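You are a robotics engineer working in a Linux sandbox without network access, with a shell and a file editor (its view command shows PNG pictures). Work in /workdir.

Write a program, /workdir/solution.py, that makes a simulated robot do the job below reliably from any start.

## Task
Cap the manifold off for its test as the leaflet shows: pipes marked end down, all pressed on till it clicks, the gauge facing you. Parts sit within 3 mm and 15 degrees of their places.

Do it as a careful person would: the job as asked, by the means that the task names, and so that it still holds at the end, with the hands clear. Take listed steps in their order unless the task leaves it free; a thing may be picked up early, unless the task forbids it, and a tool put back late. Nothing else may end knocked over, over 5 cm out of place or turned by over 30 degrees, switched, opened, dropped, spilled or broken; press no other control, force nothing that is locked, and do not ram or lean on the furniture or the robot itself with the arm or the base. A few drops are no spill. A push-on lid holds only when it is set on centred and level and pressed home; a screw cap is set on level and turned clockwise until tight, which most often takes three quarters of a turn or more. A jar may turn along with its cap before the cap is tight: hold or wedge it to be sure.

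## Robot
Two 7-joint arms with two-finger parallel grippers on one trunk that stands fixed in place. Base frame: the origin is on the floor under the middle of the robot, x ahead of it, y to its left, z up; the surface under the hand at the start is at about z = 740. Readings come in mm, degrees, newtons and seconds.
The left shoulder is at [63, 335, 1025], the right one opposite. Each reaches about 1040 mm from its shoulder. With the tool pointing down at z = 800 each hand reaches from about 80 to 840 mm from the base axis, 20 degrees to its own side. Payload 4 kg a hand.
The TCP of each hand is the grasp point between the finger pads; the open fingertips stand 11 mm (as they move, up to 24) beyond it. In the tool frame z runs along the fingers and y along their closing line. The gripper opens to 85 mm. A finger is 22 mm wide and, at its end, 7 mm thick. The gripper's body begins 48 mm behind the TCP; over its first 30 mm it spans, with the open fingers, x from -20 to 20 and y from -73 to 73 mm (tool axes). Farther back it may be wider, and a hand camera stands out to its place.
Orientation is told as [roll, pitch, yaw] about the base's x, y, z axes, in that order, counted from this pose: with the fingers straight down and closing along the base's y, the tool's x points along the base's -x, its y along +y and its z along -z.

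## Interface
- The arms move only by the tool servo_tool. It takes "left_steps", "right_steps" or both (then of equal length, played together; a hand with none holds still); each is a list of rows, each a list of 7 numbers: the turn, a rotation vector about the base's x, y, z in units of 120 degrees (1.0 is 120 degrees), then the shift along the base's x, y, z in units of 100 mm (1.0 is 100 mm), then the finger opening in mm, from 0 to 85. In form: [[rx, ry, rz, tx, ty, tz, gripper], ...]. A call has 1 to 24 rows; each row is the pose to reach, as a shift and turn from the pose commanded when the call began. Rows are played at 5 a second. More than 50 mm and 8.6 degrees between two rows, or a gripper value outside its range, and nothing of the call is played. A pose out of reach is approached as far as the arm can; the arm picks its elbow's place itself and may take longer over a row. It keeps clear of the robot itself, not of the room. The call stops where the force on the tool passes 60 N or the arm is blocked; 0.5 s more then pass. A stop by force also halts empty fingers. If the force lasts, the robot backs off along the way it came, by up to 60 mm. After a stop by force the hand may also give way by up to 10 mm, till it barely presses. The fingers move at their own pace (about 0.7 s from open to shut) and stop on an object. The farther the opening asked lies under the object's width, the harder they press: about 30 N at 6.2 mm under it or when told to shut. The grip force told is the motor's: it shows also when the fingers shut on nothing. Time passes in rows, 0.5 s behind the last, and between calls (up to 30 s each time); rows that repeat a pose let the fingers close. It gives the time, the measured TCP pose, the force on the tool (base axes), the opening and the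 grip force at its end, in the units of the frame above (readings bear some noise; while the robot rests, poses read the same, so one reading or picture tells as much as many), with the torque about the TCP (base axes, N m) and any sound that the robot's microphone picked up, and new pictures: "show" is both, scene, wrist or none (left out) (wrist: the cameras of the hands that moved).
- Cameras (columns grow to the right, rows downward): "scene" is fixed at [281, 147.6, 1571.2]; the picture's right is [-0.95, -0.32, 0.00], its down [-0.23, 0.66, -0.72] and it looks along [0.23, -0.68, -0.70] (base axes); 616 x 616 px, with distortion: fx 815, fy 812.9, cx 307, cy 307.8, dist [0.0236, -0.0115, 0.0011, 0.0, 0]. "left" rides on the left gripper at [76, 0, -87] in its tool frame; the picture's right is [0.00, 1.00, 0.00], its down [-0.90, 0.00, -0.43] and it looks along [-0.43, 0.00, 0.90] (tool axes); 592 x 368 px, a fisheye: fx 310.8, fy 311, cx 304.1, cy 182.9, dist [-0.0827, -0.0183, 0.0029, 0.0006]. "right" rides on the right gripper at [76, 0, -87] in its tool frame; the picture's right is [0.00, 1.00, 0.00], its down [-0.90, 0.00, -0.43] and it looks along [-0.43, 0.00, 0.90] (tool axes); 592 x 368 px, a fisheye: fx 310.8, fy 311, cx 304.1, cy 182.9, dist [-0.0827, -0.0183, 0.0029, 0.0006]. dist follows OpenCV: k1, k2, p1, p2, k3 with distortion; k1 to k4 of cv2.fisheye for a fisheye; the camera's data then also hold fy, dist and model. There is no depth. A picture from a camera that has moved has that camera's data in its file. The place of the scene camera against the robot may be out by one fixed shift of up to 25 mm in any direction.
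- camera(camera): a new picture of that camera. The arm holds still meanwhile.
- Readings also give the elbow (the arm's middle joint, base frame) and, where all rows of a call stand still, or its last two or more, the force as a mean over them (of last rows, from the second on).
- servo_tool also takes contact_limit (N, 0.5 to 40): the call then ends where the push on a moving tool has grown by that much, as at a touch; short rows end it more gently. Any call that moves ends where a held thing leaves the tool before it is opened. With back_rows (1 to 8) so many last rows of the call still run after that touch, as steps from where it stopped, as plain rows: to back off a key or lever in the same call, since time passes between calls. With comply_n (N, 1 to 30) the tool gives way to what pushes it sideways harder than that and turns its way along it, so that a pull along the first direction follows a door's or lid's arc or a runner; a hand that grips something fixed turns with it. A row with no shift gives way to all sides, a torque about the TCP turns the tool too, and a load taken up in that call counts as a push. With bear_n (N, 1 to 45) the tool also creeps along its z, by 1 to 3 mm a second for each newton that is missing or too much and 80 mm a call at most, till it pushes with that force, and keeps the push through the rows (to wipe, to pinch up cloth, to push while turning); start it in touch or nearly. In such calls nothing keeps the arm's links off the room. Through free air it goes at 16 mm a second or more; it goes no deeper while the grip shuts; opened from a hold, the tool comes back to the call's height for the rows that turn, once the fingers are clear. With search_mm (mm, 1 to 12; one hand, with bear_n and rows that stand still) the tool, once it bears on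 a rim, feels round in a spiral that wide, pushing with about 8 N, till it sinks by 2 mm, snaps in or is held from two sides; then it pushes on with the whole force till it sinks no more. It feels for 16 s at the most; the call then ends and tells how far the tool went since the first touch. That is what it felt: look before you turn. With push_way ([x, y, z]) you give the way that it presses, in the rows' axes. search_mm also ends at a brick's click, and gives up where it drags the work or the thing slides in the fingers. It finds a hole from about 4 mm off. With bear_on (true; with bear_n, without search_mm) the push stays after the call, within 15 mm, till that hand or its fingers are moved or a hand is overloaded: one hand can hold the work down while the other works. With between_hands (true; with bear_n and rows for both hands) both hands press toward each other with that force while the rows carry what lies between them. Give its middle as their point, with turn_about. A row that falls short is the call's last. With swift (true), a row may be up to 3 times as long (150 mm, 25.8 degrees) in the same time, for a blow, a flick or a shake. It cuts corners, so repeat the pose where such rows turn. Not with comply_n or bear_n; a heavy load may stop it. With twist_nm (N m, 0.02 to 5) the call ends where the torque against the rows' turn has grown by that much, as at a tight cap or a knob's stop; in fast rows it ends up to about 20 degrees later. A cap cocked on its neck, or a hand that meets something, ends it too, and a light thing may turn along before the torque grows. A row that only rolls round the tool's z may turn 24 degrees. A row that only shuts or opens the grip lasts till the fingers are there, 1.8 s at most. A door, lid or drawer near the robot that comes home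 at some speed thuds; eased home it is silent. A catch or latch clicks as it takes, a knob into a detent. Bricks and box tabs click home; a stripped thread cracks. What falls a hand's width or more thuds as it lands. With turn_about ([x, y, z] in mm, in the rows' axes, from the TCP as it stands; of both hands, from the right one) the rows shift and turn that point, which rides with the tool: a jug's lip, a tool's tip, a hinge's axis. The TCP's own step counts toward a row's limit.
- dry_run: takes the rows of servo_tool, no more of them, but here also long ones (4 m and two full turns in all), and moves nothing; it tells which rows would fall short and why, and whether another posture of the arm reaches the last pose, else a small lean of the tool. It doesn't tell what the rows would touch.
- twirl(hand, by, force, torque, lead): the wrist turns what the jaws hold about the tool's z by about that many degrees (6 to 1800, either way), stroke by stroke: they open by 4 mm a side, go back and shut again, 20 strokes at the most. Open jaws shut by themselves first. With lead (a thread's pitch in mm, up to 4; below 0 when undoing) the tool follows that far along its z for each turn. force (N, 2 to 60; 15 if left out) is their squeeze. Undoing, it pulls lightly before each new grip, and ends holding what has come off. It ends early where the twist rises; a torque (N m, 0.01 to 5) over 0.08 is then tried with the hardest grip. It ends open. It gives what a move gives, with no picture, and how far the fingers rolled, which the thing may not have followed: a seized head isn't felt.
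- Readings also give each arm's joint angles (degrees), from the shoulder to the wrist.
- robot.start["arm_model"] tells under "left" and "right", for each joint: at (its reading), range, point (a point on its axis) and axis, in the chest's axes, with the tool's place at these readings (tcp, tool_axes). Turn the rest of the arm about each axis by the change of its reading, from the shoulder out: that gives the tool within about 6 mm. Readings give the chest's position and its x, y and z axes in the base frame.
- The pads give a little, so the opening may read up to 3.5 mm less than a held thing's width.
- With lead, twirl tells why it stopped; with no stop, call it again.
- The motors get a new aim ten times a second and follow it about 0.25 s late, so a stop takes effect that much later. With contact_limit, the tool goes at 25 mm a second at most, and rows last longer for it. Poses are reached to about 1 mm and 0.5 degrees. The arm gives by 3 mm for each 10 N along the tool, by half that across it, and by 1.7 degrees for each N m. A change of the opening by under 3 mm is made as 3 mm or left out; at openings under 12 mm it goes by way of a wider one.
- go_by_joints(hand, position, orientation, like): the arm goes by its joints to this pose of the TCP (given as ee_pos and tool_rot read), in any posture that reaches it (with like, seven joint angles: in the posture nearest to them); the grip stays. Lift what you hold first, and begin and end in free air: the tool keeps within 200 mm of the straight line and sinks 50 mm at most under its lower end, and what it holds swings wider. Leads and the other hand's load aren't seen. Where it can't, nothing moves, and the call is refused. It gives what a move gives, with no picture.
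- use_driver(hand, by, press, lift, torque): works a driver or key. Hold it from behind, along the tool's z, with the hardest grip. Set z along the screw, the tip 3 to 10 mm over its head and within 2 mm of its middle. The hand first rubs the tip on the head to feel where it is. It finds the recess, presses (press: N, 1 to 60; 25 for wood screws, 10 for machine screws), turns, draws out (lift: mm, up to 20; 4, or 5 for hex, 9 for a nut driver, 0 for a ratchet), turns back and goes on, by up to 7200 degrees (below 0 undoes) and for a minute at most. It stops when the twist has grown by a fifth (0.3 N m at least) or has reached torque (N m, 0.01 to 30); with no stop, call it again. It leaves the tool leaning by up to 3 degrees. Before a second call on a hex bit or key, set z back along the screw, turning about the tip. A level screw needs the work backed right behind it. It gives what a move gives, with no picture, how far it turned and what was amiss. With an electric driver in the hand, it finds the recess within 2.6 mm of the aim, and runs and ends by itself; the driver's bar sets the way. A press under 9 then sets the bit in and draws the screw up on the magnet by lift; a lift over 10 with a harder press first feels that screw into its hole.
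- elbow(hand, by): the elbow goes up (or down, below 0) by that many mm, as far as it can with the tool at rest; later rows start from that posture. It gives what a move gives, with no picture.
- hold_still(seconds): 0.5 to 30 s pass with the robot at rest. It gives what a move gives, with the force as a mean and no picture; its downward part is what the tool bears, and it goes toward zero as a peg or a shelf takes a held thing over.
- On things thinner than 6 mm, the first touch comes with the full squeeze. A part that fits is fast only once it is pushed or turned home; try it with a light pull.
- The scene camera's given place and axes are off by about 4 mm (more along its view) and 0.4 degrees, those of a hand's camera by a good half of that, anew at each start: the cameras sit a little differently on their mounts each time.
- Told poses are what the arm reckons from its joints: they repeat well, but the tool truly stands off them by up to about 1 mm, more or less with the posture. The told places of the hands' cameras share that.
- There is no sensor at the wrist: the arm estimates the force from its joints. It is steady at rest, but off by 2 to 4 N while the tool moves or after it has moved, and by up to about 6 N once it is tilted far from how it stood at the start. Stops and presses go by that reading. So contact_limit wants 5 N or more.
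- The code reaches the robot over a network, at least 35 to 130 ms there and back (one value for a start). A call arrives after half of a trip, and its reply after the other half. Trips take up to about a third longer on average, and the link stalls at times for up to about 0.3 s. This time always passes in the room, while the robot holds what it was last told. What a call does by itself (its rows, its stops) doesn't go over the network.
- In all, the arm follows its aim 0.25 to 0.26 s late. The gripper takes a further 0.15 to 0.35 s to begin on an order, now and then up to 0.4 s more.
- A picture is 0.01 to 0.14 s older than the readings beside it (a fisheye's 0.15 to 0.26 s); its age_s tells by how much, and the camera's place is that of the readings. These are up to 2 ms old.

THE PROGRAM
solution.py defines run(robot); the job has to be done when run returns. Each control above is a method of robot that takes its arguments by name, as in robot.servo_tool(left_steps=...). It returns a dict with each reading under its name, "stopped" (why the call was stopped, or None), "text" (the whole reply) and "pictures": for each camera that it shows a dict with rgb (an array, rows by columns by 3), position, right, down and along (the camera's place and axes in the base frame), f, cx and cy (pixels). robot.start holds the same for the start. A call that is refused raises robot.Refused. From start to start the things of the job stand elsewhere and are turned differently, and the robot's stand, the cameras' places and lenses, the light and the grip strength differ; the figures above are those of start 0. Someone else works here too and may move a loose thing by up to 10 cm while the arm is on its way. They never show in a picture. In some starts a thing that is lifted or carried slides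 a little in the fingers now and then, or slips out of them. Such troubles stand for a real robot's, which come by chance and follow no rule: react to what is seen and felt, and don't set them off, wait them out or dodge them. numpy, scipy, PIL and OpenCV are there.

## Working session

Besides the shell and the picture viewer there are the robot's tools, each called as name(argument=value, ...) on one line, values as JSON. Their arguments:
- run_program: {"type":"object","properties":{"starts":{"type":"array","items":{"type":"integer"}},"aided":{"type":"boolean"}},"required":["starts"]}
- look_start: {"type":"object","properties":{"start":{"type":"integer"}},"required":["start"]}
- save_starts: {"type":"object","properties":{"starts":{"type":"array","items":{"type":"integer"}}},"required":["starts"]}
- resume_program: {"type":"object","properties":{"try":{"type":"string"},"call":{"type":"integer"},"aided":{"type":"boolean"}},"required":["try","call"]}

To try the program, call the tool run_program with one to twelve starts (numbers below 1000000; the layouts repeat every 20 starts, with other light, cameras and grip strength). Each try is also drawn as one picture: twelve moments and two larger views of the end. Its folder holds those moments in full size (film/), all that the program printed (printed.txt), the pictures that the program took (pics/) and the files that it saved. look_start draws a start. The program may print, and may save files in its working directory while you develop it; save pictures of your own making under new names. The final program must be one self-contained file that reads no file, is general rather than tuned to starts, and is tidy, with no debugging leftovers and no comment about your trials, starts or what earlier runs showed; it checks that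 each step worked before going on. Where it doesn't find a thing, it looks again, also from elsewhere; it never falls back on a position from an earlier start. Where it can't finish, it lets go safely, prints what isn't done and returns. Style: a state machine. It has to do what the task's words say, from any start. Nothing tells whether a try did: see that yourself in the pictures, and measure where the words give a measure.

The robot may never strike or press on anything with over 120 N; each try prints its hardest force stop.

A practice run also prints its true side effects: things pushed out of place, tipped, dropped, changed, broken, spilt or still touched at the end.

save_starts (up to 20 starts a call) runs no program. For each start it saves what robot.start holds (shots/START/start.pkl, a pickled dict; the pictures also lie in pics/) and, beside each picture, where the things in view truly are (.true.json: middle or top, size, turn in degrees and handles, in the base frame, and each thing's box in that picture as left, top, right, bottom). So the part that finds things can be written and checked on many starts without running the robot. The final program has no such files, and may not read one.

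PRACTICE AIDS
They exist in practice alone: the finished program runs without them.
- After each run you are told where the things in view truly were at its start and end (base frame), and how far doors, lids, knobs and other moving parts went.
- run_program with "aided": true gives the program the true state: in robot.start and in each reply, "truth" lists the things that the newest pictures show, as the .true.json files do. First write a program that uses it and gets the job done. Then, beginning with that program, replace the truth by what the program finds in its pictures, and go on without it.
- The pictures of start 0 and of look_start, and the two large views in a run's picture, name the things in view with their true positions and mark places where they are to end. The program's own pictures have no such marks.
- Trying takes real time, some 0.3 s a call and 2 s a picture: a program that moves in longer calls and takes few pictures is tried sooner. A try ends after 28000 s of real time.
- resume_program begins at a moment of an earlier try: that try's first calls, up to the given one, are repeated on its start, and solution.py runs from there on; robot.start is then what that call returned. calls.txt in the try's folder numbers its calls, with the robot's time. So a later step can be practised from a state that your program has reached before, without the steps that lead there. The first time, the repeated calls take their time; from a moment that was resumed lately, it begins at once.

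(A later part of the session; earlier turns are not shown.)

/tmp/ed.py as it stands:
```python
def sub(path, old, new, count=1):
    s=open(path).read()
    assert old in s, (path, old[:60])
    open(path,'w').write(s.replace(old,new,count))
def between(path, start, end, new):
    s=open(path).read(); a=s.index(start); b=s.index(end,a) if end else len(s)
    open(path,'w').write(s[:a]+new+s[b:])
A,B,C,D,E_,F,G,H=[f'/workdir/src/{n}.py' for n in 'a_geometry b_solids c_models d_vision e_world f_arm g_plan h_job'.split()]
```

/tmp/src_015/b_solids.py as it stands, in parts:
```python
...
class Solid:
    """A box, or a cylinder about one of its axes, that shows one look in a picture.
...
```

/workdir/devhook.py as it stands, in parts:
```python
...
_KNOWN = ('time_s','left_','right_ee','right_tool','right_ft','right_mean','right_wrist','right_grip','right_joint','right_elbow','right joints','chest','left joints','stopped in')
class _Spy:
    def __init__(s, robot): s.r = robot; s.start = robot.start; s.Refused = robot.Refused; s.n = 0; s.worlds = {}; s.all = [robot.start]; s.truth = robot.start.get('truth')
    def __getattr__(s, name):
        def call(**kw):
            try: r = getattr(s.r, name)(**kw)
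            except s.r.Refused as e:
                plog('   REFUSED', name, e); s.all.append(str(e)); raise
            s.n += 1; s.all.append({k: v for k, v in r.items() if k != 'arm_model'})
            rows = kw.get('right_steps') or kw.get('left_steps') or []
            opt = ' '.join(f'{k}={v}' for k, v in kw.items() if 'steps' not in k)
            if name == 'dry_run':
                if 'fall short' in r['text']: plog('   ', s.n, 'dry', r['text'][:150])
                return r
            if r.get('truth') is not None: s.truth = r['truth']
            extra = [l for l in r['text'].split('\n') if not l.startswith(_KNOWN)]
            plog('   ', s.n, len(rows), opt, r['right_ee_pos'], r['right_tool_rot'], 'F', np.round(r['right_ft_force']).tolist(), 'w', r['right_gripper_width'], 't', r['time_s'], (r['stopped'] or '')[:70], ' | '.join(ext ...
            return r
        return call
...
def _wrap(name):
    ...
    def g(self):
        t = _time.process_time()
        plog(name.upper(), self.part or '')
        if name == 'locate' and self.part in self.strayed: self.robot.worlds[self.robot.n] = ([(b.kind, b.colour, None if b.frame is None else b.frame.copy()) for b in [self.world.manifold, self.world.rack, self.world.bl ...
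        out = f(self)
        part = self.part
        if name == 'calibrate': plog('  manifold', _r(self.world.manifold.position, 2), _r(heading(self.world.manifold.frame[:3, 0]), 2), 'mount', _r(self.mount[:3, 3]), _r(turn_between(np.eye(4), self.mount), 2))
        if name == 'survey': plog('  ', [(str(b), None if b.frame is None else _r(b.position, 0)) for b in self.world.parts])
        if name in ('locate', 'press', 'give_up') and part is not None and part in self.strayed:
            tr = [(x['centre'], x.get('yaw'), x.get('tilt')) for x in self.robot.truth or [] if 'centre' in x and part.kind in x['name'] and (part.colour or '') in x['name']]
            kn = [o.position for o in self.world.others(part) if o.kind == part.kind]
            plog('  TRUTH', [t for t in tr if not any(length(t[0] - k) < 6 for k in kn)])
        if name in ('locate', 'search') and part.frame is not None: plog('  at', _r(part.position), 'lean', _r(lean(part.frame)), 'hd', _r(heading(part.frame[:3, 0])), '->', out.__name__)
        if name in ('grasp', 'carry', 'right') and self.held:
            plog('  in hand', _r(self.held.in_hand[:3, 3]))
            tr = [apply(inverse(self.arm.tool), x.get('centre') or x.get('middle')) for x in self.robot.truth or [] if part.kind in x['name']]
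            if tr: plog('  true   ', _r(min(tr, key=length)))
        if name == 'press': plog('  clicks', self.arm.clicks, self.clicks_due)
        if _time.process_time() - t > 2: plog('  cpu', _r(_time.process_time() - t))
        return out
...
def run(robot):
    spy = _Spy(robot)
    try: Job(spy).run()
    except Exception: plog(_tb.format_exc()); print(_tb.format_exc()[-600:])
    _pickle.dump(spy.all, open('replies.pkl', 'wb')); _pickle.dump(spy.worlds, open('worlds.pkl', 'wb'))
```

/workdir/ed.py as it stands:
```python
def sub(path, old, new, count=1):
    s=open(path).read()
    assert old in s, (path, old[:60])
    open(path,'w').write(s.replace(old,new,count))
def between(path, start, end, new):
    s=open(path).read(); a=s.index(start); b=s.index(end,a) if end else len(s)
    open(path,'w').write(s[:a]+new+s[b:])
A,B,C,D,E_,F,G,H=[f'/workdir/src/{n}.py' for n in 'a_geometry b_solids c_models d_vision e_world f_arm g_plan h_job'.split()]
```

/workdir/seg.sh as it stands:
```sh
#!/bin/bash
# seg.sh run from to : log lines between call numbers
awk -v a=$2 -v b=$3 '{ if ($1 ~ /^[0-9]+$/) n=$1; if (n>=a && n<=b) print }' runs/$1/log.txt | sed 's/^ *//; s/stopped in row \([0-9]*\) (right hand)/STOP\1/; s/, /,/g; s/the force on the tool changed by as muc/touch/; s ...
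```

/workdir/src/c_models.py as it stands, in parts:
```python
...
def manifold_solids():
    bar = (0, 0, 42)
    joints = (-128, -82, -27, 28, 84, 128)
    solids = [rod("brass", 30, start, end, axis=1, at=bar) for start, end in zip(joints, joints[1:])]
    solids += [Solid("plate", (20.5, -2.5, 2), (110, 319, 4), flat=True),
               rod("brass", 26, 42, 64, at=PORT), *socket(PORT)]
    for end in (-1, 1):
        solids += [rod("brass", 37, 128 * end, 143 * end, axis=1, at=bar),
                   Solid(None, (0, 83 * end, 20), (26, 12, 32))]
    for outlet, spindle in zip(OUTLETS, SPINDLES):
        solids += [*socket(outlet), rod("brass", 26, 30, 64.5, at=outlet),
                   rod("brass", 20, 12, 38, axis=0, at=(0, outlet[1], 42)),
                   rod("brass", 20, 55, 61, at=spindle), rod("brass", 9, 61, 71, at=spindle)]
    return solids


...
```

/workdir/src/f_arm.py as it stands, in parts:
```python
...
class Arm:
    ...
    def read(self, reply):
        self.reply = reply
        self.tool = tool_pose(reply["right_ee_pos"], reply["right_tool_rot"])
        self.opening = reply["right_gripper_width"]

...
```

run_program(starts=[1,3,5,8,11,14], aided=true)

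```text
start 1: the program ran to its end; ended at 3113 s after 1599 calls; force stops 0; side effects: none; picture: runs/016_start1/film.png
truly, at the start (base frame, mm): white pipe liner middle [507.0, -334.0, 757.0], turned 90.0 degrees; white pipe liner middle [559.0, -334.0, 757.0], turned 90.0 degrees; white pipe liner middle [611.0, -334.0, 757.0], turned 90.0 degrees; white pipe liner middle [663.0, -334.0, 757.0], turned 90.0 degrees; red valve handle middle [408.0, -693.0, 750.0], turned -89.0 degrees; red pipe tail middle [559.0, -286.0, 789.0], turned 90.0 degrees; push-fit stop end middle [397.0, -457.0, 754.0], turned 65.0 degrees; yellow valve handle middle [490.0, -614.0, 750.0], turned -99.0 degrees; yellow pipe tail middle [663.0, -286.0, 789.0], turned 90.0 degrees; push-fit stop end middle [412.0, -565.0, 754.0], turned 119.0 degrees; green valve handle middle [385.0, -648.0, 750.0], turned -67.0 degrees; green pipe tail middle [507.0, -286.0, 789.0], turned 90.0 degrees; push-fit stop end middle [477.0, -487.0, 754.0], turned 92.0 degrees; blue valve handle middle [515.0, -728.0, 750.0], turned -61.0 degrees; blue pipe tail middle [611.0, -286.0, 789.0], turned 90.0 degrees; push-fit stop end middle [478.0, -560.0, 754.0], turned 73.0 degrees
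truly, at the end (base frame, mm): white pipe liner middle [542.0, -490.0, 747.0], turned 75.0 degrees; white pipe liner middle [559.0, -329.0, 759.0], turned 171.0 degrees; red valve handle middle [583.0, -488.0, 812.0], turned -90.0 degrees; red pipe tail middle [491.0, -630.0, 748.0], turned -42.0 degrees; push-fit stop end middle [634.0, -487.0, 834.0], turned -73.0 degrees; yellow valve handle middle [354.0, -634.0, 750.0], turned -90.0 degrees; yellow pipe tail middle [633.0, -542.0, 838.0], turned 90.0 degrees; push-fit stop end middle [607.0, -568.0, 759.0], turned 10.0 degrees; green valve handle middle [687.0, -573.0, 747.0], turned 24.0 degrees; green pipe tail middle [633.0, -598.0, 839.0], turned -174.0 degrees; push-fit stop end middle [633.0, -598.0, 874.0], turned 100.0 degrees; blue valve handle middle [583.0, -653.0, 812.0], turned -89.0 degrees; blue pipe tail middle [633.0, -653.0, 839.0], turned -179.0 degrees; push-fit stop end middle [633.0, -653.0, 873.0], turned 169.0 degrees; pressure gauge middle [583.0, -432.0, 838.0], turned -90.0 degrees; small olive box middle [500.0, 238.0, 756.0], turned -94.0 degrees
carry: The part has left the fingers. 
carry: The part has left the fingers. 
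carry: The part has left the fingers. 
carry: The part has left the fingers. 
carry: The part has left the fingers. 
carry: The part has left the fingers. 
carry: The part has left the fingers. 
carry: The part has left the fingers. 
carry: The part has left the fingers. 
carry: The part has left the fingers. 
carry: The part has left the fingers. 
carry: The part has left the fingers. 
carry: The part has left the fingers. 
carry: The part has left the fingers. 
carry: The part has left the fingers. 
carry: The part has left the fingers. 
carry: The part has left the fingers. 
The manifold is capped off.

start 3: the program ran to its end; ended at 2812 s after 1393 calls; force stops 0; side effects: none; picture: runs/016_start3/film.png
truly, at the start (base frame, mm): white pipe liner middle [507.0, -334.0, 757.0], turned 90.0 degrees; white pipe liner middle [559.0, -334.0, 757.0], turned 90.0 degrees; white pipe liner middle [611.0, -334.0, 757.0], turned 90.0 degrees; white pipe liner middle [663.0, -334.0, 757.0], turned 90.0 degrees; red valve handle middle [399.0, -642.0, 750.0], turned -98.0 degrees; red pipe tail middle [559.0, -286.0, 789.0], turned 90.0 degrees; push-fit stop end middle [380.0, -482.0, 754.0], turned 111.0 degrees; yellow valve handle middle [461.0, -619.0, 750.0], turned -102.0 degrees; yellow pipe tail middle [663.0, -286.0, 789.0], turned 90.0 degrees; push-fit stop end middle [478.0, -458.0, 754.0], turned 85.0 degrees; green valve handle middle [509.0, -778.0, 750.0], turned -119.0 degrees; green pipe tail middle [507.0, -286.0, 789.0], turned 90.0 degrees; push-fit stop end middle [426.0, -542.0, 754.0], turned 110.0 degrees; blue valve handle middle [481.0, -710.0, 750.0], turned -62.0 degrees; blue pipe tail middle [611.0,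 -286.0, 789.0], turned 90.0 degrees; push-fit stop end middle [490.0, -509.0, 754.0], turned 92.0 degrees
truly, at the end (base frame, mm): white pipe liner middle [579.0, -377.0, 749.0], turned 94.0 degrees; white pipe liner middle [673.0, -609.0, 747.0], turned -101.0 degrees; white pipe liner middle [770.0, -380.0, 747.0], turned -44.0 degrees; red valve handle middle [583.0, -488.0, 813.0], turned -85.0 degrees; red pipe tail middle [633.0, -488.0, 839.0], turned 10.0 degrees; push-fit stop end middle [634.0, -488.0, 874.0], turned 118.0 degrees; yellow valve handle middle [583.0, -543.0, 812.0], turned -90.0 degrees; yellow pipe tail middle [633.0, -543.0, 839.0], turned 0.0 degrees; push-fit stop end middle [633.0, -598.0, 873.0], turned -79.0 degrees; green valve handle middle [583.0, -598.0, 812.0], turned 90.0 degrees; green pipe tail middle [633.0, -598.0, 839.0], turned 90.0 degrees; push-fit stop end middle [633.0, -543.0, 874.0], turned 118.0 degrees; blue valve handle middle [583.0, -653.0, 812.0], turned -90.0 degrees; blue pipe tail middle [633.0, -653.0, 839.0], turned 90.0 degrees; push-fit stop end middle [649.0, -575.0, 760.0], turned -81.0 degrees; pressure gauge middle [659.0, -909.0, 752.0], turned -30.0 degrees
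carry: The part has left the fingers. 
carry: The part has left the fingers. 
carry: The part has left the fingers. 
carry: The part has left the fingers. 
carry: The part has left the fingers. 
carry: The part has left the fingers. 
carry: The part has left the fingers. 
carry: The part has left the fingers. 
The red pipe stands at its height, but no click was heard.
carry: The part has left the fingers. 
carry: The part has left the fingers. 
carry: The part has left the fingers. 
carry: The part has left the fingers. 
carry: The part has left the fingers. 
carry: The part has left the fingers. 
put_down: The arm has met something, or has not got where it was sent. stopped in row 19 (right hand): the arm was blocked (upper arm on something outside); the commanded pose is now the measured one
put_down: The arm has met something, or has not got where it was sent. stopped in row 5 (right hand): the arm was blocked (upper arm on something outside); the commanded pose is now the measured one
carry: The part has left the fingers. 
carry: The part has left the fingers. 
carry: The part has left the fingers. 
The manifold is capped off.

start 5: the program ran to its end; ended at 2545 s after 1228 calls; force stops 0; side effects: mf stop green on the floor; picture: runs/016_start5/film.png
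truly, at the start (base frame, mm): white pipe liner middle [507.0, -334.0, 757.0], turned 90.0 degrees; white pipe liner middle [559.0, -334.0, 757.0], turned 90.0 degrees; white pipe liner middle [611.0, -334.0, 757.0], turned 90.0 degrees; white pipe liner middle [663.0, -334.0, 757.0], turned 90.0 degrees; red valve handle middle [377.0, -608.0, 750.0], turned -115.0 degrees; red pipe tail middle [559.0, -286.0, 789.0], turned 90.0 degrees; push-fit stop end middle [427.0, -490.0, 754.0], turned 67.0 degrees; yellow valve handle middle [465.0, -608.0, 750.0], turned -97.0 degrees; yellow pipe tail middle [663.0, -286.0, 789.0], turned 90.0 degrees; push-fit stop end middle [503.0, -398.0, 754.0], turned 88.0 degrees; green valve handle middle [600.0, -830.0, 750.0], turned -113.0 degrees; green pipe tail middle [507.0, -286.0, 789.0], turned 90.0 degrees; push-fit stop end middle [494.0, -475.0, 754.0], turned 93.0 degrees; blue valve handle middle [486.0, -660.0, 750.0], turned -42.0 degrees; blue pipe tail middle [611.0, -286.0, 789.0], turned 90.0 degrees; push-fit stop end middle [465.0, -551.0, 754.0], turned 97.0 degrees
truly, at the end (base frame, mm): white pipe liner middle [633.0, -488.0, 871.0], turned 94.0 degrees; white pipe liner middle [633.0, -598.0, 871.0], turned 6.0 degrees; white pipe liner middle [434.0, -618.0, 747.0], turned 80.0 degrees; white pipe liner middle [664.0, -333.0, 757.0], turned 58.0 degrees; red valve handle middle [583.0, -488.0, 812.0], turned -90.0 degrees; red pipe tail middle [633.0, -488.0, 839.0], turned -151.0 degrees; push-fit stop end middle [633.0, -598.0, 873.0], turned 160.0 degrees; yellow valve handle middle [583.0, -543.0, 813.0], turned -90.0 degrees; yellow pipe tail middle [636.0, -331.0, 762.0], turned 41.0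 degrees; push-fit stop end middle [633.0, -488.0, 873.0], turned 93.0 degrees; green valve handle middle [583.0, -598.0, 812.0], turned -90.0 degrees; green pipe tail middle [633.0, -598.0, 839.0], turned 91.0 degrees; push-fit stop end middle [-575.0, -203.0, 13.0], turned -131.0 degrees; blue valve handle middle [583.0, -653.0, 812.0], turned -90.0 degrees; blue pipe tail middle [597.0, -627.0, 827.0], turned 32.0 degrees; push-fit stop end middle [379.0, -562.0, 754.0], turned 101.0 degrees
carry: The part has left the fingers. 
carry: The part has left the fingers. 
carry: The part has left the fingers. 
carry: The part has left the fingers. 
carry: The part has left the fingers. 
carry: The part has left the fingers. 
carry: The part has left the fingers. 
right: The arm has met something, or has not got where it was sent. out of reach
right: The arm has met something, or has not got where it was sent. out of reach
right: The arm has met something, or has not got where it was sent. out of reach
right: The arm has met something, or has not got where it was sent. out of reach
right: The arm has met something, or has not got where it was sent. out of reach
right: The arm has met something, or has not got where it was sent. out of reach
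carry: The part has left the fingers. 
carry: The part has left the fingers. 
carry: The part has left the fingers. 
The liner stands at its height, but no click was heard.
carry: The part has left the fingers. 
carry: The part has left the fingers. 
carry: The part has left the fingers. 
carry: The part has left the fingers. 
carry: The part has left the fingers. 
The manifold is capped off.

start 8: the program ran to its end; ended at 2922 s after 1402 calls; force stops 0; side effects: none; picture: runs/016_start8/film.png
truly, at the start (base frame, mm): white pipe liner middle [507.0, -334.0, 757.0], turned 90.0 degrees; white pipe liner middle [559.0, -334.0, 757.0], turned 90.0 degrees; white pipe liner middle [611.0, -334.0, 757.0], turned 90.0 degrees; white pipe liner middle [663.0, -334.0, 757.0], turned 90.0 degrees; red valve handle middle [413.0, -622.0, 750.0], turned -126.0 degrees; red pipe tail middle [559.0, -286.0, 789.0], turned 90.0 degrees; push-fit stop end middle [496.0, -406.0, 754.0], turned 94.0 degrees; yellow valve handle middle [493.0, -621.0, 750.0], turned -92.0 degrees; yellow pipe tail middle [663.0, -286.0, 789.0], turned 90.0 degrees; push-fit stop end middle [429.0, -517.0, 754.0], turned 82.0 degrees; green valve handle middle [579.0, -831.0, 750.0], turned -93.0 degrees; green pipe tail middle [507.0, -286.0, 789.0], turned 90.0 degrees; push-fit stop end middle [512.0, -461.0, 754.0], turned 68.0 degrees; blue valve handle middle [510.0, -682.0, 750.0], turned -85.0 degrees; blue pipe tail middle [611.0, -286.0, 789.0], turned 90.0 degrees; push-fit stop end middle [451.0, -560.0, 754.0], turned 91.0 degrees
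truly, at the end (base frame, mm): white pipe liner middle [488.0, -383.0, 747.0], turned -95.0 degrees; white pipe liner middle [627.0, -526.0, 753.0], turned 31.0 degrees; white pipe liner middle [633.0, -543.0, 871.0], turned 91.0 degrees; white pipe liner middle [663.0, -334.0, 757.0], turned 90.0 degrees; red valve handle middle [379.0, -605.0, 747.0], turned -1.0 degrees; red pipe tail middle [633.0, -488.0, 839.0], turned -150.0 degrees; push-fit stop end middle [633.0, -488.0, 874.0], turned 26.0 degrees; yellow valve handle middle [583.0, -543.0, 813.0], turned -90.0 degrees; yellow pipe tail middle [633.0, -543.0, 839.0], turned -151.0 degrees; push-fit stop end middle [334.0, -493.0, 754.0], turned 110.0 degrees; green valve handle middle [583.0, -598.0, 812.0], turned 90.0 degrees; green pipe tail middle [633.0, -598.0, 839.0], turned 90.0 degrees; push-fit stop end middle [633.0, -598.0, 874.0], turned 53.0 degrees; blue valve handle middle [583.0, -653.0, 812.0], turned -90.0 degrees; blue pipe tail middle [672.0, -630.0, 748.0], turned -179.0 degrees; push-fit stop end middle [465.0, -724.0, 753.0], turned -25.0 degrees
s not got where it was sent. out of reach
back_off: The arm has met something, or has not got where it was sent. out of reach
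back_off: The arm has met something, or has not got where it was sent. out of reach
back_off: The arm has met something, or has not got where it was sent. out of reach
back_off: The arm has met something, or has not got where it was sent. out of reach
back_off: The arm has met something, or has not got where it was sent. out of reach
back_off: The arm has met something, or has not got where it was sent. out of reach
back_off: The arm has met something, or has not got where it was sent. out of reach
back_off: The arm has met something, or has not got where it was sent. out of reach
back_off: The arm has met something, or has not got where it was sent. out of reach
back_off: The arm has met something, or has not got where it was sent. out of reach
back_off: The arm has met something, or has not got where it was sent. out of reach
back_off: The arm has met something, or has not got where it was sent. out of reach
back_off: The arm has met something, or has not got where it was sent. out of reach
back_off: The arm has met something, or has not got where it was sent. out of reach
back_off: The arm has met something, or has not got where it was sent. out of reach
back_off: The arm has met something, or has not got where it was sent. out of reach
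back_off: The arm has met something, or has not got where it was sent. out of reach
back_off: The arm has met something, or has not got where it was sent. out of reach
back_off: The arm has met something, or has not got where it was sent. out of reach
back_off: The arm has met something, or has not got where it was sent. out of reach
back_off: The arm has met something, or has not got where it was sent. out of reach
back_off: The arm has met something, or has not got where it was sent. out of reach
back_off: The arm has met something, or has not got where it was sent. out of reach
back_off: The arm has met something, or has not got where it was sent. out of reach
back_off: The arm has met something, or has not got where it was sent. out of reach
back_off: The arm has met something, or has not got where it was sent. out of reach
back_off: The arm has met something, or has not got where it was sent. out of reach
back_off: The arm has met something, or has not got where it was sent. out of reach
carry: The part has left the fingers. 
carry: The part has left the fingers. 
The manifold is capped off.

start 11: the program did not end by itself; ended at 21340 s after 8755 calls; force stops 0; side effects: none; picture: runs/016_start11/film.png
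truly, at the start (base frame, mm): white pipe liner middle [507.0, -334.0, 757.0], turned 90.0 degrees; white pipe liner middle [559.0, -334.0, 757.0], turned 90.0 degrees; white pipe liner middle [611.0, -334.0, 757.0], turned 90.0 degrees; white pipe liner middle [663.0, -334.0, 757.0], turned 90.0 degrees; red valve handle middle [361.0, -596.0, 750.0], turned -131.0 degrees; red pipe tail middle [559.0, -286.0, 789.0], turned 90.0 degrees; push-fit stop end middle [442.0, -398.0, 754.0], turned 69.0 degrees; yellow valve handle middle [513.0, -562.0, 750.0], turned -99.0 degrees; yellow pipe tail middle [663.0, -286.0, 789.0], turned 90.0 degrees; push-fit stop end middle [436.0, -552.0, 754.0], turned 100.0 degrees; green valve handle middle [501.0, -754.0, 750.0], turned -113.0 degrees; green pipe tail middle [507.0, -286.0, 789.0], turned 90.0 degrees; push-fit stop end middle [515.0, -437.0, 754.0], turned 83.0 degrees; blue valve handle middle [463.0, -684.0, 750.0], turned -100.0 degrees; blue pipe tail middle [611.0, -286.0, 789.0], turned 90.0 degrees; push-fit stop end middle [461.0, -502.0, 754.0], turned 108.0 degrees
truly, at the end (base frame, mm): white pipe liner middle [507.0, -334.0, 757.0], turned 90.0 degrees; white pipe liner middle [559.0, -334.0, 757.0], turned 90.0 degrees; white pipe liner middle [611.0, -334.0, 757.0], turned 90.0 degrees; white pipe liner middle [663.0, -334.0, 757.0], turned 90.0 degrees; red valve handle middle [361.0, -596.0, 750.0], turned -131.0 degrees; red pipe tail middle [559.0, -286.0, 789.0], turned 90.0 degrees; push-fit stop end middle [442.0, -398.0, 754.0], turned 69.0 degrees; yellow valve handle middle [583.0, -543.0, 813.0], turned -90.0 degrees; yellow pipe tail middle [663.0, -286.0, 789.0], turned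 90.0 degrees; push-fit stop end middle [436.0, -552.0, 754.0], turned 100.0 degrees; green valve handle middle [583.0, -598.0, 812.0], turned -89.0 degrees; green pipe tail middle [507.0, -286.0, 789.0], turned 90.0 degrees; push-fit stop end middle [515.0, -437.0, 754.0], turned 83.0 degrees; blue valve handle middle [583.0, -653.0, 812.0], turned -89.0 degrees; blue pipe tail middle [611.0, -286.0, 789.0], turned 90.0 degrees; push-fit stop end middle [461.0, -502.0, 754.0], turned 108.0 degrees
carry: The part has left the fingers. 
carry: The part has left the fingers. 
carry: The part has left the fingers.

start 14: the program ran to its end; ended at 3230 s after 1486 calls; force stops 0; side effects: none; picture: runs/016_start14/film.png
truly, at the start (base frame, mm): white pipe liner middle [507.0, -334.0, 757.0], turned 90.0 degrees; white pipe liner middle [559.0, -334.0, 757.0], turned 90.0 degrees; white pipe liner middle [611.0, -334.0, 757.0], turned 90.0 degrees; white pipe liner middle [663.0, -334.0, 757.0], turned 90.0 degrees; red valve handle middle [429.0, -704.0, 750.0], turned -135.0 degrees; red pipe tail middle [559.0, -286.0, 789.0], turned 90.0 degrees; push-fit stop end middle [399.0, -502.0, 754.0], turned 75.0 degrees; yellow valve handle middle [428.0, -574.0, 750.0], turned -75.0 degrees; yellow pipe tail middle [663.0, -286.0, 789.0], turned 90.0 degrees; push-fit stop end middle [466.0, -434.0, 754.0], turned 101.0 degrees; green valve handle middle [432.0, -760.0, 750.0], turned -78.0 degrees; green pipe tail middle [507.0, -286.0, 789.0], turned 90.0 degrees; push-fit stop end middle [497.0, -509.0, 754.0], turned 66.0 degrees; blue valve handle middle [502.0, -655.0, 750.0], turned -85.0 degrees; blue pipe tail middle [611.0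, -286.0, 789.0], turned 90.0 degrees; push-fit stop end middle [508.0, -564.0, 754.0], turned 110.0 degrees
truly, at the end (base frame, mm): 
carry: The part has left the fingers. 
carry: The part has left the fingers. 
carry: The part has left the fingers. 
carry: The part has left the fingers. 
carry: The part has left the fingers. 
carry: The part has left the fingers. 
carry: The part has left the fingers. 
carry: The part has left the fingers. 
put_down: The part has left the fingers. 
carry: The part has left the fingers. 
carry: The part has left the fingers. 
carry: The part has left the fingers. 
carry: The part has left the fingers. 
carry: The part has left the fingers. 
carry: The part has left the fingers. 
carry: The part has left the fingers. 
carry: The part has left the fingers. 
The manifold is capped off.
```

```bash
cd /workdir; cat > drops.py <<'E'
import re,sys,glob
AB=dict(LOCATE='l',GRASP='g',CARRY='c',INSERT='i',PRESS='p',SEARCH='S',RIGHT='R',PUT_DOWN='D',BACK_OFF='B',NUDGE='N',GIVE_UP='G')
tot={}
for d in sorted(glob.glob(f'runs/{sys.argv[1]}_start*'),key=lambda d:int(d.split('start')[1])):
    cur=None;n=0;out=[]
    for l in open(d+'/log.txt'):
        m=re.match(r'\s+(\d+) \d+',l)
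        if m: n=int(m.group(1))
        m=re.match(r'DROP (.*) row (\d+) of (\d+)',l)
        if m: cur=dict(n=n,name=m[1],k=int(m[2])-int(m[3]),s='',t=None,ok=True,est=None); out.append(cur); continue
        if not cur: continue
        m=re.match(r'([A-Z_]+) (.*)',l)
        if m and m[1] in AB and not cur.get('end'): cur['s']+=AB[m[1]]
        if l.startswith('  TRUTH') and cur['t'] is None and not cur.get('end') and len(l)>12: cur['t']=re.sub(r'\.0\b| ','',l[8:].strip())[1:-1]
        if l.startswith('FAILED') and not cur.get('end'): cur['ok']=False; cur['end']=True
        if l.startswith('  done'): cur['end']=True
    print(d[5:])
    for c in out:
        k=c['name'].split()[-1]; tot.setdefault(k,[0,0]); tot[k][0]+=c['ok']; tot[k][1]+=1
        if not c['ok'] or len(sys.argv)>2: print('  ',c['n'],'ok  ' if c['ok'] else 'FAIL',c['name'],c['k'],(c['t'] or '')[:60],c['s'][1:50])
print(tot)
E
sed -i "s/        if name == 'press': plog('  clicks', self.arm.clicks, self.clicks_due)/        if name == 'press': plog('  done' if out == self.tick_off else '  not done', self.arm.clicks, self.clicks_due)/" devhook.py
for d in runs/016_start*; do python3 - $d <<'E'
import sys,re
L=open(sys.argv[1]+'/log.txt').read().split('\n'); cur=None
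for i,l in enumerate(L):
    m=re.match(r'[A-Z_]+ (.*)',l)
    if m and not l.startswith(('DROP','FAILED')): cur=m[1]
    if l.startswith('  clicks'):
        prev=[x for x in L[max(0,i-12):i]]
        if any('bear_n=36' in x or 'bear_n=41' in x for x in prev[-5:]): L[i]='  done'+l[8:]
open(sys.argv[1]+'/log.txt','w').write('\n'.join(L))
E
done; python3 drops.py 016 all
```

```text
016_start1
   32 ok   blue handle 2 ([583,-653,813],-89,0) Slp
   56 FAIL green handle 0 ([645,-579,753],17,90) SllgRlgR
   93 FAIL yellow handle -3 ([491,-581,750],-38,180) SllgRDlgRDlgRDlgRDlgRDlgRD
   234 ok   red handle -12 ([413,-691,750],-95,0) Sllgcip
   277 ok   blue pipe 0 ([486,-663,748],89,90) DlgRDlgcip
   345 ok   green pipe -9 ([506,-388,748],-127,90) SllgRDlgcip
   411 ok   yellow pipe 2 ([461,-664,783],90,0) Dlgcip
   454 ok   red pipe -3 ([623,-453,789],90,0) Slglgcip
   499 FAIL liner -14 ([560,-329,759],160,76) SllgRlgRlgRlgRlgRlgR
   636 ok   liner -12 ([559,-329,759],171,73),([596,-367,751],90,0) Sllgcip
   676 FAIL liner -8 ([539,-486,747],134,85),([559,-329,759],171,73) SllgRlgRlgRlgRll
   841 FAIL liner 3 ([542,-490,747],75,85),([559,-329,759],171,73),([634,-488,87 SlgRlgRDlSlSlSlSlSlSlSllllSlSlSlSllSl
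   999 ok   stop end -6 ([537,-578,756],-77,105) SllgRDlglglgcip
   1097 FAIL stop end 4 ([633,-598,874],100,0) SlSlSlSlSlS
   1268 FAIL stop end -2 ([607,-568,759],10,90),([633,-598,874],100,0) SlgRlgR
   1296 FAIL stop end -11 ([419,-437,753],132,90),([633,-598,874],100,0) SllgRDlgciplSlSlSlSlS
   1521 ok   gauge -12  SllgRDlgRDlgcip
016_start3
   33 ok   blue handle 4 ([583,-653,813],-91,0) Slp
   57 ok   green handle -5 ([516,-633,747],-152,90) SllgRDlgRDlgRDlgcip
   164 ok   yellow handle -8 ([461,-620,750],-98,0) Sllgcip
   205 ok   red handle -5 ([503,-554,750],-90,0) Sllgcip
   250 ok   blue pipe -6 ([606,-539,798],168,83) SllgRDlgRDlgcip
   333 ok   green pipe -5 ([688,-529,751],67,95) SllgRDlgRDlgcip
   418 ok   yellow pipe -11 ([663,-304,787],90,28) SlSlgRDlgcip
   483 ok   red pipe -3 ([611,-468,785],-179,36) SlgRDlgciplg
   547 FAIL liner -12 ([574,-378,749],54,67) SlgRllgRlgRlgRlgRlgR
   660 FAIL liner -7 ([579,-377,749],94,68),([673,-609,747],-101,85) SlSlSllgRlgRlgRlgRlgRlgR
   875 ok   liner -12 ([508,-333,757],90,0),([579,-377,749],94,68),([673,-609,747] Sllgcip
   920 FAIL liner -9 ([579,-377,749],94,68),([673,-609,747],-101,85),([665,-330,7 SllgRlgRlllgRl
   1043 FAIL stop end -7 ([649,-575,760],-81,0) SllgRlgR
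   1080 ok   stop end -7 ([302,-349,753],-29,90) SlSlgRDBDBDlgcip
   1156 FAIL stop end 3 ([633,-543,874],118,0) SlSlSlSlS
   1325 ok   stop end -13 ([379,-482,754],118,0),([633,-543,874],118,0) Sllgcip
   1368 FAIL gauge -12  SlSlgRlSlgR
016_start5
   34 ok   blue handle -6 ([502,-659,750],-51,0) Sllgcip
   96 ok   green handle -6 ([486,-650,750],-91,0) Sllgcip
   146 FAIL yellow handle 2 ([583,-543,813],-89,0) SlSlSlgRlgRlgRlgRlgRlgR
   289 ok   red handle -6 ([486,-544,750],-106,0) Sllgcip
   331 ok   blue pipe 2 ([480,-633,748],90,90) DlgRDlgcip
   393 ok   green pipe -2 ([456,-634,783],91,0) Dlgcip
   430 FAIL yellow pipe -10 ([636,-331,762],41,90) SllgRBlgRBlgRBlgRBlgRBlgRB
   521 ok   red pipe -10 ([559,-221,749],41,91) SllgRDlgcip
   583 FAIL liner 1 ([633,-652,871],96,0) SllSlgRlgRlgRlgRlgRlgR
   734 ok   liner -8 ([633,-652,871],96,0),([434,-618,747],80,85) SllgRDlSllgRllSlSlgciplgBSlgcip
   901 FAIL stop end -4 ([-575,-203,13],-131,90),([379,-562,754],101,0) SlSlSlSlS
   1068 ok   stop end 1 ([451,-528,753],104,90),([-575,-203,13],-131,90),([379,-562, SllgRDlgcip
   1131 ok   stop end -10 ([503,-397,754],95,0),([-575,-203,13],-131,90),([379,-562,75 Slgcip
   1167 ok   gauge -9  SlSlgRDlgcip
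016_start8
   32 ok   blue handle 1 ([354,-484,750],-91,0) Dlgcip
   90 ok   green handle -3 ([450,-601,750],145,0) SlSlgcip
   143 FAIL yellow handle 4 ([583,-543,813],-90,0) SlSlSlSlSlgRlSlSlSlSlS
   398 FAIL red handle -3 ([532,-513,747],-3,90) SllgRDlgRDlgRDlgRDlgRDlgRD
   539 FAIL blue pipe -3 ([672,-630,748],-179,90) SlgRlgR
   569 ok   green pipe 0 ([354,-485,783],90,0) Dlgcip
   606 ok   yellow pipe -2 ([631,-521,789],149,0) SlgRDlgRDlgcip
   685 ok   red pipe -7 ([586,-387,789],92,0) SlgRDlgRDlgcip
   769 FAIL liner -2 ([627,-526,753],31,85) SllllgRlgRlgRl
   879 ok   liner -11 ([627,-526,753],31,85),([611,-333,757],90,0) SlgRllgcip
   940 FAIL liner -7 ([488,-384,747],-91,85),([627,-526,753],31,85) SlllgRllgRlgRlgR
   1043 ok   stop end -8 ([436,-493,753],93,90) SlSlgRDlgcip
   1113 FAIL stop end -8 ([469,-623,754],-105,180) SllgRDlgRDlgcBSlSlgRDBSllgRBBBBBBBBBBBBBBBBBBBBBB
   1311 ok   stop end -5 ([495,-408,754],81,0) Slglglgcip
   1371 FAIL gauge -10  SllgRlgR
016_start11
   32 ok   blue handle 3 ([583,-653,813],-89,0) Slp
   56 ok   green handle -9 ([500,-753,750],-113,0) Sllgcip
   97 ok   yellow handle 3 ([583,-543,813],-90,0) SlSlSlSlSlSlSlSlSlSlSlSlSlSlSlSlSlSlSlSlSlSlSlSlS
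016_start14
   34 ok   blue handle -4 ([525,-655,750],-87,0) Sllgcip
   76 FAIL green handle -2 ([444,-636,750],-84,180) SlSlgRDlgRDlgRDlgRDlgRDlgRDlgRD
   248 FAIL yellow handle 3  SllgRlgRlgRlgRlgRlgR
   366 ok   red handle 4  Slp
   390 ok   blue pipe -12  SlgRDlgcip
   445 ok   green pipe -1  DlgRDlgcip
   504 ok   yellow pipe -6  Sllgcip
   546 ok   red pipe 1  DBSllgRDlgRDlgcip
   633 FAIL liner -2  SllgRlgR
   666 FAIL liner -9  SllgRllgRlgRlgRlgR
   767 FAIL liner -5  SllgRlgR
   805 FAIL liner 1  SllgRlgRlSlgRlgRlgRlgR
   933 FAIL stop end -9  SlgRDlgRDlgRDlgRDlgRDlgRDlgRD
   1088 ok   stop end -12  Sllgcip
   1129 FAIL stop end -2  SlgRlgR
   1402 ok   gauge -6  SllSlSlSlgRDlgcip
{'handle': [16, 23], 'pipe': [18, 20], 'liner': [4, 17], 'end': [8, 17], 'gauge': [3, 5]}
```

```bash
cd /workdir
python3 - <<'E'
from ed import *
sub(C,'Solid("plate", (20.5, -2.5, 2), (110, 319, 4), flat=True)','Solid("plate", (20.5, -2.5, 3), (110, 319, 6), flat=True)')
s=open('devhook.py').read()
s=s.replace("        def call(**kw):\n","        def call(**kw):\n            if _time.time() - _T0 > _LIMIT or s.n > _CALLS: raise KeyboardInterrupt('guard')\n")
s=s.replace("class _Spy:","_T0, _LIMIT, _CALLS = _time.time(), 3600, 2200\nclass _Spy:")
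s=s.replace("    except Exception: plog","    except BaseException: plog")
open('devhook.py','w').write(s)
E
ls -la runs/016_start1/ | head; stat -c '%y %n' runs/016_start*/log.txt runs/016_start*/film.png| cut -c12-19,36-; f() { ./seg.sh $1 $2 $3 ${4:-150} | grep -v "show=wrist\|^cpu\|^GRASP\|^true\|^in hand"; }; f 016_start1 100 165; f 016_start8 405 450
```

```text
total 311936
drwxr-xr-x  4 agent agent      4096 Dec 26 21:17 .
drwxr-xr-x 43 agent agent      4096 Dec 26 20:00 ..
-rw-r--r--  1 agent agent     36447 Jan  1  1970 calls.txt
drwxr-xr-x  2 agent agent      4096 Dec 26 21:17 film
-rw-r--r--  1 agent agent   1265468 Jan  1  1970 film.png
-rw-r--r--  1 agent agent    143572 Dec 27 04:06 log.txt
drwxr-xr-x  2 agent agent     36864 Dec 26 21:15 pics
-rw-r--r--  1 agent agent       691 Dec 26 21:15 printed.txt
-rw-r--r--  1 agent agent 317568220 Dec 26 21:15 replies.pkl
04:06:31 runs/016_start1/log.txt
04:06:31 runs/016_start11/log.txt
04:06:31 runs/016_start14/log.txt
04:06:31 runs/016_start3/log.txt
04:06:31 runs/016_start5/log.txt
04:06:31 runs/016_start8/log.txt
00:00:00 runs/016_start1/film.png
00:00:00 runs/016_start11/film.png
00:00:00 runs/016_start14/film.png
00:00:00 runs/016_start3/film.png
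00:00:00 runs/016_start5/film.png
00:00:00 runs/016_start8/film.png
agree examine [0.69,0.79,0] [490.4,-581.9,751]
TRUTH [([491,-581,750],-38,180)]
at [490.4,-581.9,751] lean 172.2 hd 52.2 -> choose
LOCATE yellow handle
106 19  [560.7,-574.8,844.5] [0.1,-0.5,38.9] F [0,0,0] w 85.1 t 215.1  
agree examine [0.88,0.85,0.02] [490.7,-581.6,749.7]
TRUTH [([491,-581,750],-38,180)]
at [490.7,-581.6,749.7] lean 180 hd 52.5 -> grasp
RIGHT yellow handle
115 19  [505.6,-582.1,823.2] [-0.1,-0.5,39.9] F [1,1,1] w 53.2 t 237.5  
116 11  [490.1,-582.2,805.3] [0.1,-0.5,-37.6] F [0,1,1] w 53.2 t 240.2  
117 5  [490.5,-582.1,785.4] [0.1,-0.5,-37.6] F [1,0,0] w 53.2 t 241.8  
118 6 contact_limit=8 [490.4,-582.2,763.1] [0.1,-0.5,-37.6] F [0,-0,-0] w 53.2 t 243.5  
119 2  [490.4,-582.1,763.4] [0.2,-0.5,-37.6] F [0,-0,-0] w 42 t 245.5  
120 1  [489.8,-582,774.7] [0.2,-0.5,-37.6] F [1,1,0] w 42 t 246.3  
PUT_DOWN yellow handle
122 12  [353.2,-634.9,775.2] [0.2,-1,-0.4] F [0,1,0] w 42 t 249.5  
123 4 contact_limit=6 [353.7,-635.1,763.5] [0.3,-1.1,-0.4] F [-1,0,6] w 42 t 250.8  
124 2  [353.6,-635.2,763.6] [0.2,-1,-0.4] F [-0,-1,2] w 53.5 t 252.6  
125 2  [353.1,-634.8,792.4] [0.2,-1.1,-0.4] F [1,1,2] w 53.5 t 253.5  
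LOCATE yellow handle
agree examine [1,0.85,0] [354,-634.9,749.7]
TRUTH []
at [354,-634.9,749.7] lean 180 hd -90.8 -> grasp
RIGHT yellow handle
135 14  [353.1,-635.7,806.9] [0.1,-0.4,88.9] F [1,1,-0] w 26 t 274.9  
136 5  [354,-635.9,789.2] [0.1,-0.4,89] F [-0,0,0] w 26 t 276.4  
137 6 contact_limit=8 [353.9,-635.6,765.3] [0.1,-0.4,89] F [0,1,1] w 26 t 278.2  
138 2  [353.9,-635.6,765.3] [0.1,-0.4,89] F [0,1,2] w 14 t 279.7  
139 1  [353.5,-635.9,777.5] [0.1,-0.4,89] F [1,1,-0] w 14 t 280.5  
PUT_DOWN yellow handle
141 18  [352.2,-634.6,777.1] [0.2,-0.8,-0.2] F [2,1,-0] w 14 t 284.9  
142 4 contact_limit=6 [352.9,-634.4,765.2] [0.2,-0.8,-0.1] F [0,-0,2] w 14 t 286.6 STOP4: touch 
143 2  [352.2,-635.4,765.2] [0.2,-0.8,-0.1] F [0,0,1] w 26 t 287.9  
144 2  [352,-634.4,797] [0.1,-0.8,-0.1] F [0,1,-1] w 26 t 288.9  
LOCATE yellow handle
agree examine [1,0.84,0] [353.1,-634.8,749.7]
TRUTH [([353,-635,750],-90,180)]
at [353.1,-634.8,749.7] lean 180 hd 0 -> grasp
RIGHT yellow handle
154 19  [361.9,-636.1,812.8] [-0.1,-0.3,39] F [1,1,1] w 26 t 311.5  
155 6  [353.1,-635.5,806.9] [0.1,-0.3,-0.3] F [1,1,1] w 26 t 313.3  
156 5  [352.3,-636.1,788.6] [0.1,-0.3,-0.2] F [-1,1,1] w 26 t 314.8  
157 4  [352.4,-636.2,788.6] [0.1,-0.3,-0.2] F [-1,1,1] w 26 t 316.2  
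158 6 contact_limit=8 [352.7,-635.4,764.2] [0.2,-0.2,-0.3] F [1,1,1] w 26 t 317.9  
159 2  [352.7,-635.6,764.4] [0.2,-0.2,-0.3] F [1,0,1] w 14 t 319.4  
160 1  [352.1,-636.7,775.8] [0.2,-0.3,-0.2] F [0,2,-0] w 14 t 320.2  
PUT_DOWN yellow handle
162 7  [352.4,-634.9,779.6] [0.2,-0.2,-0.3] F [1,0,2] w 14 t 322.3  
163 4 contact_limit=6 [352.8,-634.7,766.6] [0.2,-0.2,-0.2] F [-1,2,-2] w 14 t 323.6  
164 2  [352.9,-634.4,766.5] [0.4,-0.5,-0.2] F [-1,1,-0] w 26 t 325  
165 3  [353,-635.1,798.7] [0.3,-0.5,-0.1] F [1,1,0] w 26 t 326.2  
LOCATE yellow handle
agree examine [0.82,0.93,0.01] [530.8,-513.2,746.7]
TRUTH [([532,-513,747],-3,90)]
at [530.8,-513.2,746.7] lean 99.9 hd 62.5 -> choose
LOCATE red handle
411 19  [591.6,-508.1,848.6] [-0.2,0.2,39.1] F [-1,-0,0] w 84.8 t 809.4  
agree examine [0.98,0.94,0] [530.7,-513.2,746.9]
TRUTH [([532,-513,747],-3,90)]
at [530.7,-513.2,746.9] lean 90 hd 61.5 -> grasp
RIGHT red handle
420 19  [538.3,-509.6,849.5] [-0.1,-9.7,46] F [0,-1,-1] w 52.9 t 833.9  
421 11  [518.9,-507.1,806.8] [0.1,-14.8,-28.8] F [-1,1,0] w 52.9 t 836.7  
422 5  [524.7,-510.4,781.9] [0.1,-14.8,-28.7] F [-1,0,0] w 52.9 t 838.4  
423 5 contact_limit=8 [528.2,-512.2,765.7] [0.1,-14.8,-28.6] F [-2,1,0] w 52.9 t 840  
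424 2  [528.1,-512.2,766.2] [0.1,-14.8,-28.7] F [-2,1,0] w 42 t 842.1  
425 1  [524.6,-511.4,777.7] [0.1,-14.8,-28.7] F [-0,1,-1] w 42 t 843  
PUT_DOWN red handle
427 13  [375.7,-604.4,778.3] [0,-14.9,-0.1] F [0,-1,0] w 42 t 846.5  
428 4 contact_limit=6 [375.8,-604.5,766.2] [0,-14.9,-0.1] F [-3,1,3] w 42 t 848  
429 2  [375.6,-604.5,764.8] [0,-14.9,-0.2] F [-2,1,0] w 52.9 t 849.4  
430 2  [369.5,-604.2,787.9] [0,-15,-0.1] F [-2,1,-2] w 52.9 t 850.4  
LOCATE red handle
agree examine [1,0.94,0.01] [378.1,-605.1,746.9]
TRUTH [([379,-605,747],0,90)]
at [378.1,-605.1,746.9] lean 90 hd 90 -> grasp
RIGHT red handle
440 19  [389.4,-605.1,811.8] [0.1,0,39] F [-1,1,1] w 52.9 t 873.9  
441 6  [380.8,-605.4,805.8] [-0.1,0.1,0.2] F [-0,1,1] w 52.9 t 875.7  
442 5  [380.7,-605.1,780.7] [-0.1,0,0.3] F [-1,-1,0] w 52.9 t 877.3  
443 5 contact_limit=8 [380.5,-605.5,763.7] [-0.1,0.1,0.3] F [-1,0,1] w 52.9 t 878.9  
444 2  [380.6,-605.4,764.2] [-0.1,0,0.3] F [-1,0,1] w 42 t 881.1  
445 1  [380.3,-605.5,776.4] [-0.1,0,0.3] F [-1,-0,-3] w 42 t 881.9  
PUT_DOWN red handle
447 7  [380.9,-605.1,776.8] [-0.1,0.1,0.3] F [-1,1,-0] w 42 t 884.1  
448 4 contact_limit=6 [380.5,-605.3,764.1] [0,0,0.3] F [-2,-1,1] w 42 t 885.9 STOP4: touch 
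449 2  [381.3,-604.6,764] [-0.1,0.1,0.3] F [-2,-1,1] w 52.9 t 887.3  
450 2  [380.8,-604.4,788.1] [-0.1,0,0.3] F [-2,-1,-2] w 52.9 t 888.4  
LOCATE red handle
```

```bash
cd /workdir; f() { ./seg.sh $1 $2 $3 ${4:-150} | grep -v "show=wrist\|^cpu\|^GRASP\|^true\|^in hand\|^TRUTH \[\]"; }; f 016_start14 933 1000 110 | grep -v "^[0-9]* [0-9]*  "; echo; f 016_start8 1160 1275 230| grep -v "^[0-9]* [0-9]*  .*t [0-9.]*  $" | cut -c1-250 | head -60
```

```text
DROP stop end row 3 of 12 [538,-584,851]
BACK_OFF stop end
SEARCH stop end
at [552.7,-594.2,770.1] lean 0 hd 0.1 -> locate
LOCATE stop end
agree examine [0.89,0.95,0.01] [531.1,-575.6,752.5]
at [531.1,-575.6,752.5] lean 89.3 hd 81.9 -> grasp
RIGHT stop end
950 7 contact_limit=8 [531.8,-575.7,767.2] [2.8,-0.2,-5.5] F [-1,0,0] w 38 t 2042.5  
PUT_DOWN stop end
955 4 contact_limit=6 [459.2,-602,767.7] [-0.1,0.6,0.1] F [-1,-2,1] w 26 t 2049.2 STOP4: touch 
LOCATE stop end
agree examine [1,0.94,0.01] [457.2,-606.6,753.1]
at [457.2,-606.6,753.1] lean 90 hd 89.8 -> grasp
RIGHT stop end
971 7 contact_limit=8 [457.9,-606.1,769.4] [-0.1,-0.1,-0.4] F [-0,-1,0] w 37.5 t 2083.7  
PUT_DOWN stop end
976 4 contact_limit=6 [458.7,-602.1,769.7] [-0.2,-0.2,0.1] F [1,-1,2] w 26 t 2089.8  
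LOCATE stop end
agree examine [1,0.95,0.01] [458.1,-600.2,753.1]
at [458.1,-600.2,753.1] lean 90 hd -89.2 -> grasp
RIGHT stop end
992 6 contact_limit=8 [458.5,-594.6,770] [-15.3,-0.2,0.8] F [1,-1,1] w 38.4 t 2124.4  
PUT_DOWN stop end
997 4 contact_limit=6 [459,-602.7,771.4] [-0.3,-0.1,0.1] F [-0,0,6] w 26.5 t 2130.7  
LOCATE stop end

PUT_DOWN stop end
1164 4 contact_limit=6 [430.7,-498.6,764] [-0.2,60.2,89.7] F [-2,2,1] w 26 t 2413.8 STOP4: touch 
LOCATE stop end
agree examine [1,0.95,0] [430.3,-514.4,754.6]
TRUTH [([431,-514,754],24,0)]
at [430.3,-514.4,754.6] lean 0 hd 0 -> grasp
agree grasp [1,0.96,0.02] [430.4,-514.6,754.6]
1180 8 contact_limit=8 [429.9,-514.3,767.1] [-0.2,-0.3,-0.2] F [-1,-1,0] w 42.3 t 2449.3  
CARRY stop end
BACK_OFF stop end
SEARCH stop end
at [513.5,-525.5,770.1] lean 0 hd 0.1 -> locate
LOCATE stop end
agree examine [0.03,0.84,0.11] [578.5,-548.8,791.1]
TRUTH [([537,-659,753],-5,89)]
at [513.5,-525.5,770.1] lean 0 hd 0.1 -> search
SEARCH stop end
at [536.5,-659,753.1] lean 90 hd -4 -> locate
LOCATE stop end
agree examine [0.83,0.86,0] [536.3,-659.4,753.1]
TRUTH [([537,-659,753],-5,89)]
at [536.3,-659.4,753.1] lean 90 hd -5 -> grasp
RIGHT stop end
1206 6 contact_limit=8 [530.6,-668.1,772.2] [-15.3,-14.8,89] F [-1,-0,-0] w 38.4 t 2507.3  
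PUT_DOWN stop end
1210 21  [519.4,-660.3,852.4] [-13.9,-15,80.6] F [-1,-1,-2] w 0 t 2511.6 STOP5: the held thing left the tool; the comma 
BACK_OFF stop end
SEARCH stop end
at [519.4,-660.3,770.1] lean 0 hd 0.1 -> locate
LOCATE stop end
agree examine [0.91,0.96,0] [464.4,-725,752.3]
TRUTH [([465,-724,753],-25,90)]
at [464.4,-725,752.3] lean 90 hd 154.7 -> choose
LOCATE stop end
1227 dry right hand would fall short: row 9,10 (row 9: joint 7 at its end (1 is at the shoulder); short by 4 mm and 5 degrees; another posture of the arm 
agree examine [1,0.87,0] [464.5,-724.8,753.1]
TRUTH [([465,-724,753],-25,90)]
at [464.5,-724.8,753.1] lean 90 hd -25.2 -> grasp
RIGHT stop end
1233 19  [466.1,-694.4,818.2] [0,-22.5,172.9] F [-0,-0,-2] w 38.4 t 2567.3  right hand out of reach,approached as far as the arm can: row 14 (row 14: joint 6,7 at its end (1 is at the shoulder); short by 3 mm and 7 degrees)
BACK_OFF stop end
1234 2  [469.9,-693,829.9] [0.5,-22.1,172.7] F [-2,0,-2] w 38.4 t 2568.4  right hand out of reach,approached as far as the arm can: row 2 (row 2: joint 6,7 at its end (1 is at the shoulder); short by 13 mm and 0 degrees)
BACK_OFF stop end
1235 2  [472.9,-691.6,840.5] [0.9,-21.9,172.1] F [-0,-1,-2] w 38.4 t 2569.4  right hand out of reach,approached as far as the arm can: row 2 (row 2: joint 6,7 at its end (1 is at the shoulder); short by 14 mm and 0 degrees)
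BACK_OFF stop end
1236 2  [476.4,-690.4,851.8] [1.2,-21.5,171.9] F [-2,-1,-2] w 38.4 t 2570.4  right hand out of reach,approached as far as the arm can: row 2 (row 2: joint 6,7 at its end (1 is at the shoulder); short by 14 mm and 0 degrees)
BACK_OFF stop end
1237 2  [480,-688.4,862.3] [1.7,-21.2,171.2] F [-2,0,-1] w 38.4 t 2571.5  right hand out of reach,approached as far as the arm can: row 2 (row 2: joint 6,7 at its end (1 is at the shoulder); short by 14 mm and 0 degrees)
BACK_OFF stop end
1238 2  [482.4,-687.9,868.2] [1.7,-21.2,171.2] F [-3,0,-3] w 38.4 t 2572.3  right hand out of reach,approached as far as the arm can: row 1 (row 1: joint 6,7 at its end (1 is at the shoulder); short by 7 mm and 0 degrees)
BACK_OFF stop end
1239 2  [483.2,-687.3,873.5] [1.7,-21.2,171.2] F [-1,-0,-2] w 38.4 t 2573.2  right hand out of reach,approached as far as the arm can: row 1 (row 1: joint 6,7 at its end (1 is at the shoulder); short by 7 mm and 0 degrees)
BACK_OFF stop end
1240 2  [485.1,-685.9,879.4] [2.1,-20.9,171] F [-1,-1,-3] w 38.4 t 2574.1  right hand out of reach,approached as far as the arm can: row 1 (row 1: joint 6,7 at its end (1 is at the shoulder); short by 7 mm and 0 degrees)
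BACK_OFF stop end
1241 2  [486.5,-685,884.8] [2.1,-20.8,170.6] F [-2,-0,-2] w 38.4 t 2574.9  right hand out of reach,approached as far as the arm can: row 1 (row 1: joint 6,7 at its end (1 is at the shoulder); short by 7 mm and 0 degrees)
BACK_OFF stop end
1242 2  [488.4,-684.3,890.1] [2.5,-20.5,170.4] F [-2,-1,-1] w 38.4 t 2575.8  right hand out of reach,approached as far as the arm can: row 1 (row 1: joint 6,7 at its end (1 is at the shoulder); short by 7 mm and 0 degrees)
BACK_OFF stop end
1243 2  [490.2,-683.6,895.1] [2.5,-20.5,170.4] F [-2,-2,-4] w 38.4 t 2576.6  right hand out of reach,approached as far as the arm can: row 1 (row 1: joint 6,7 at its end (1 is at the shoulder); short by 7 mm and 0 degrees)
```

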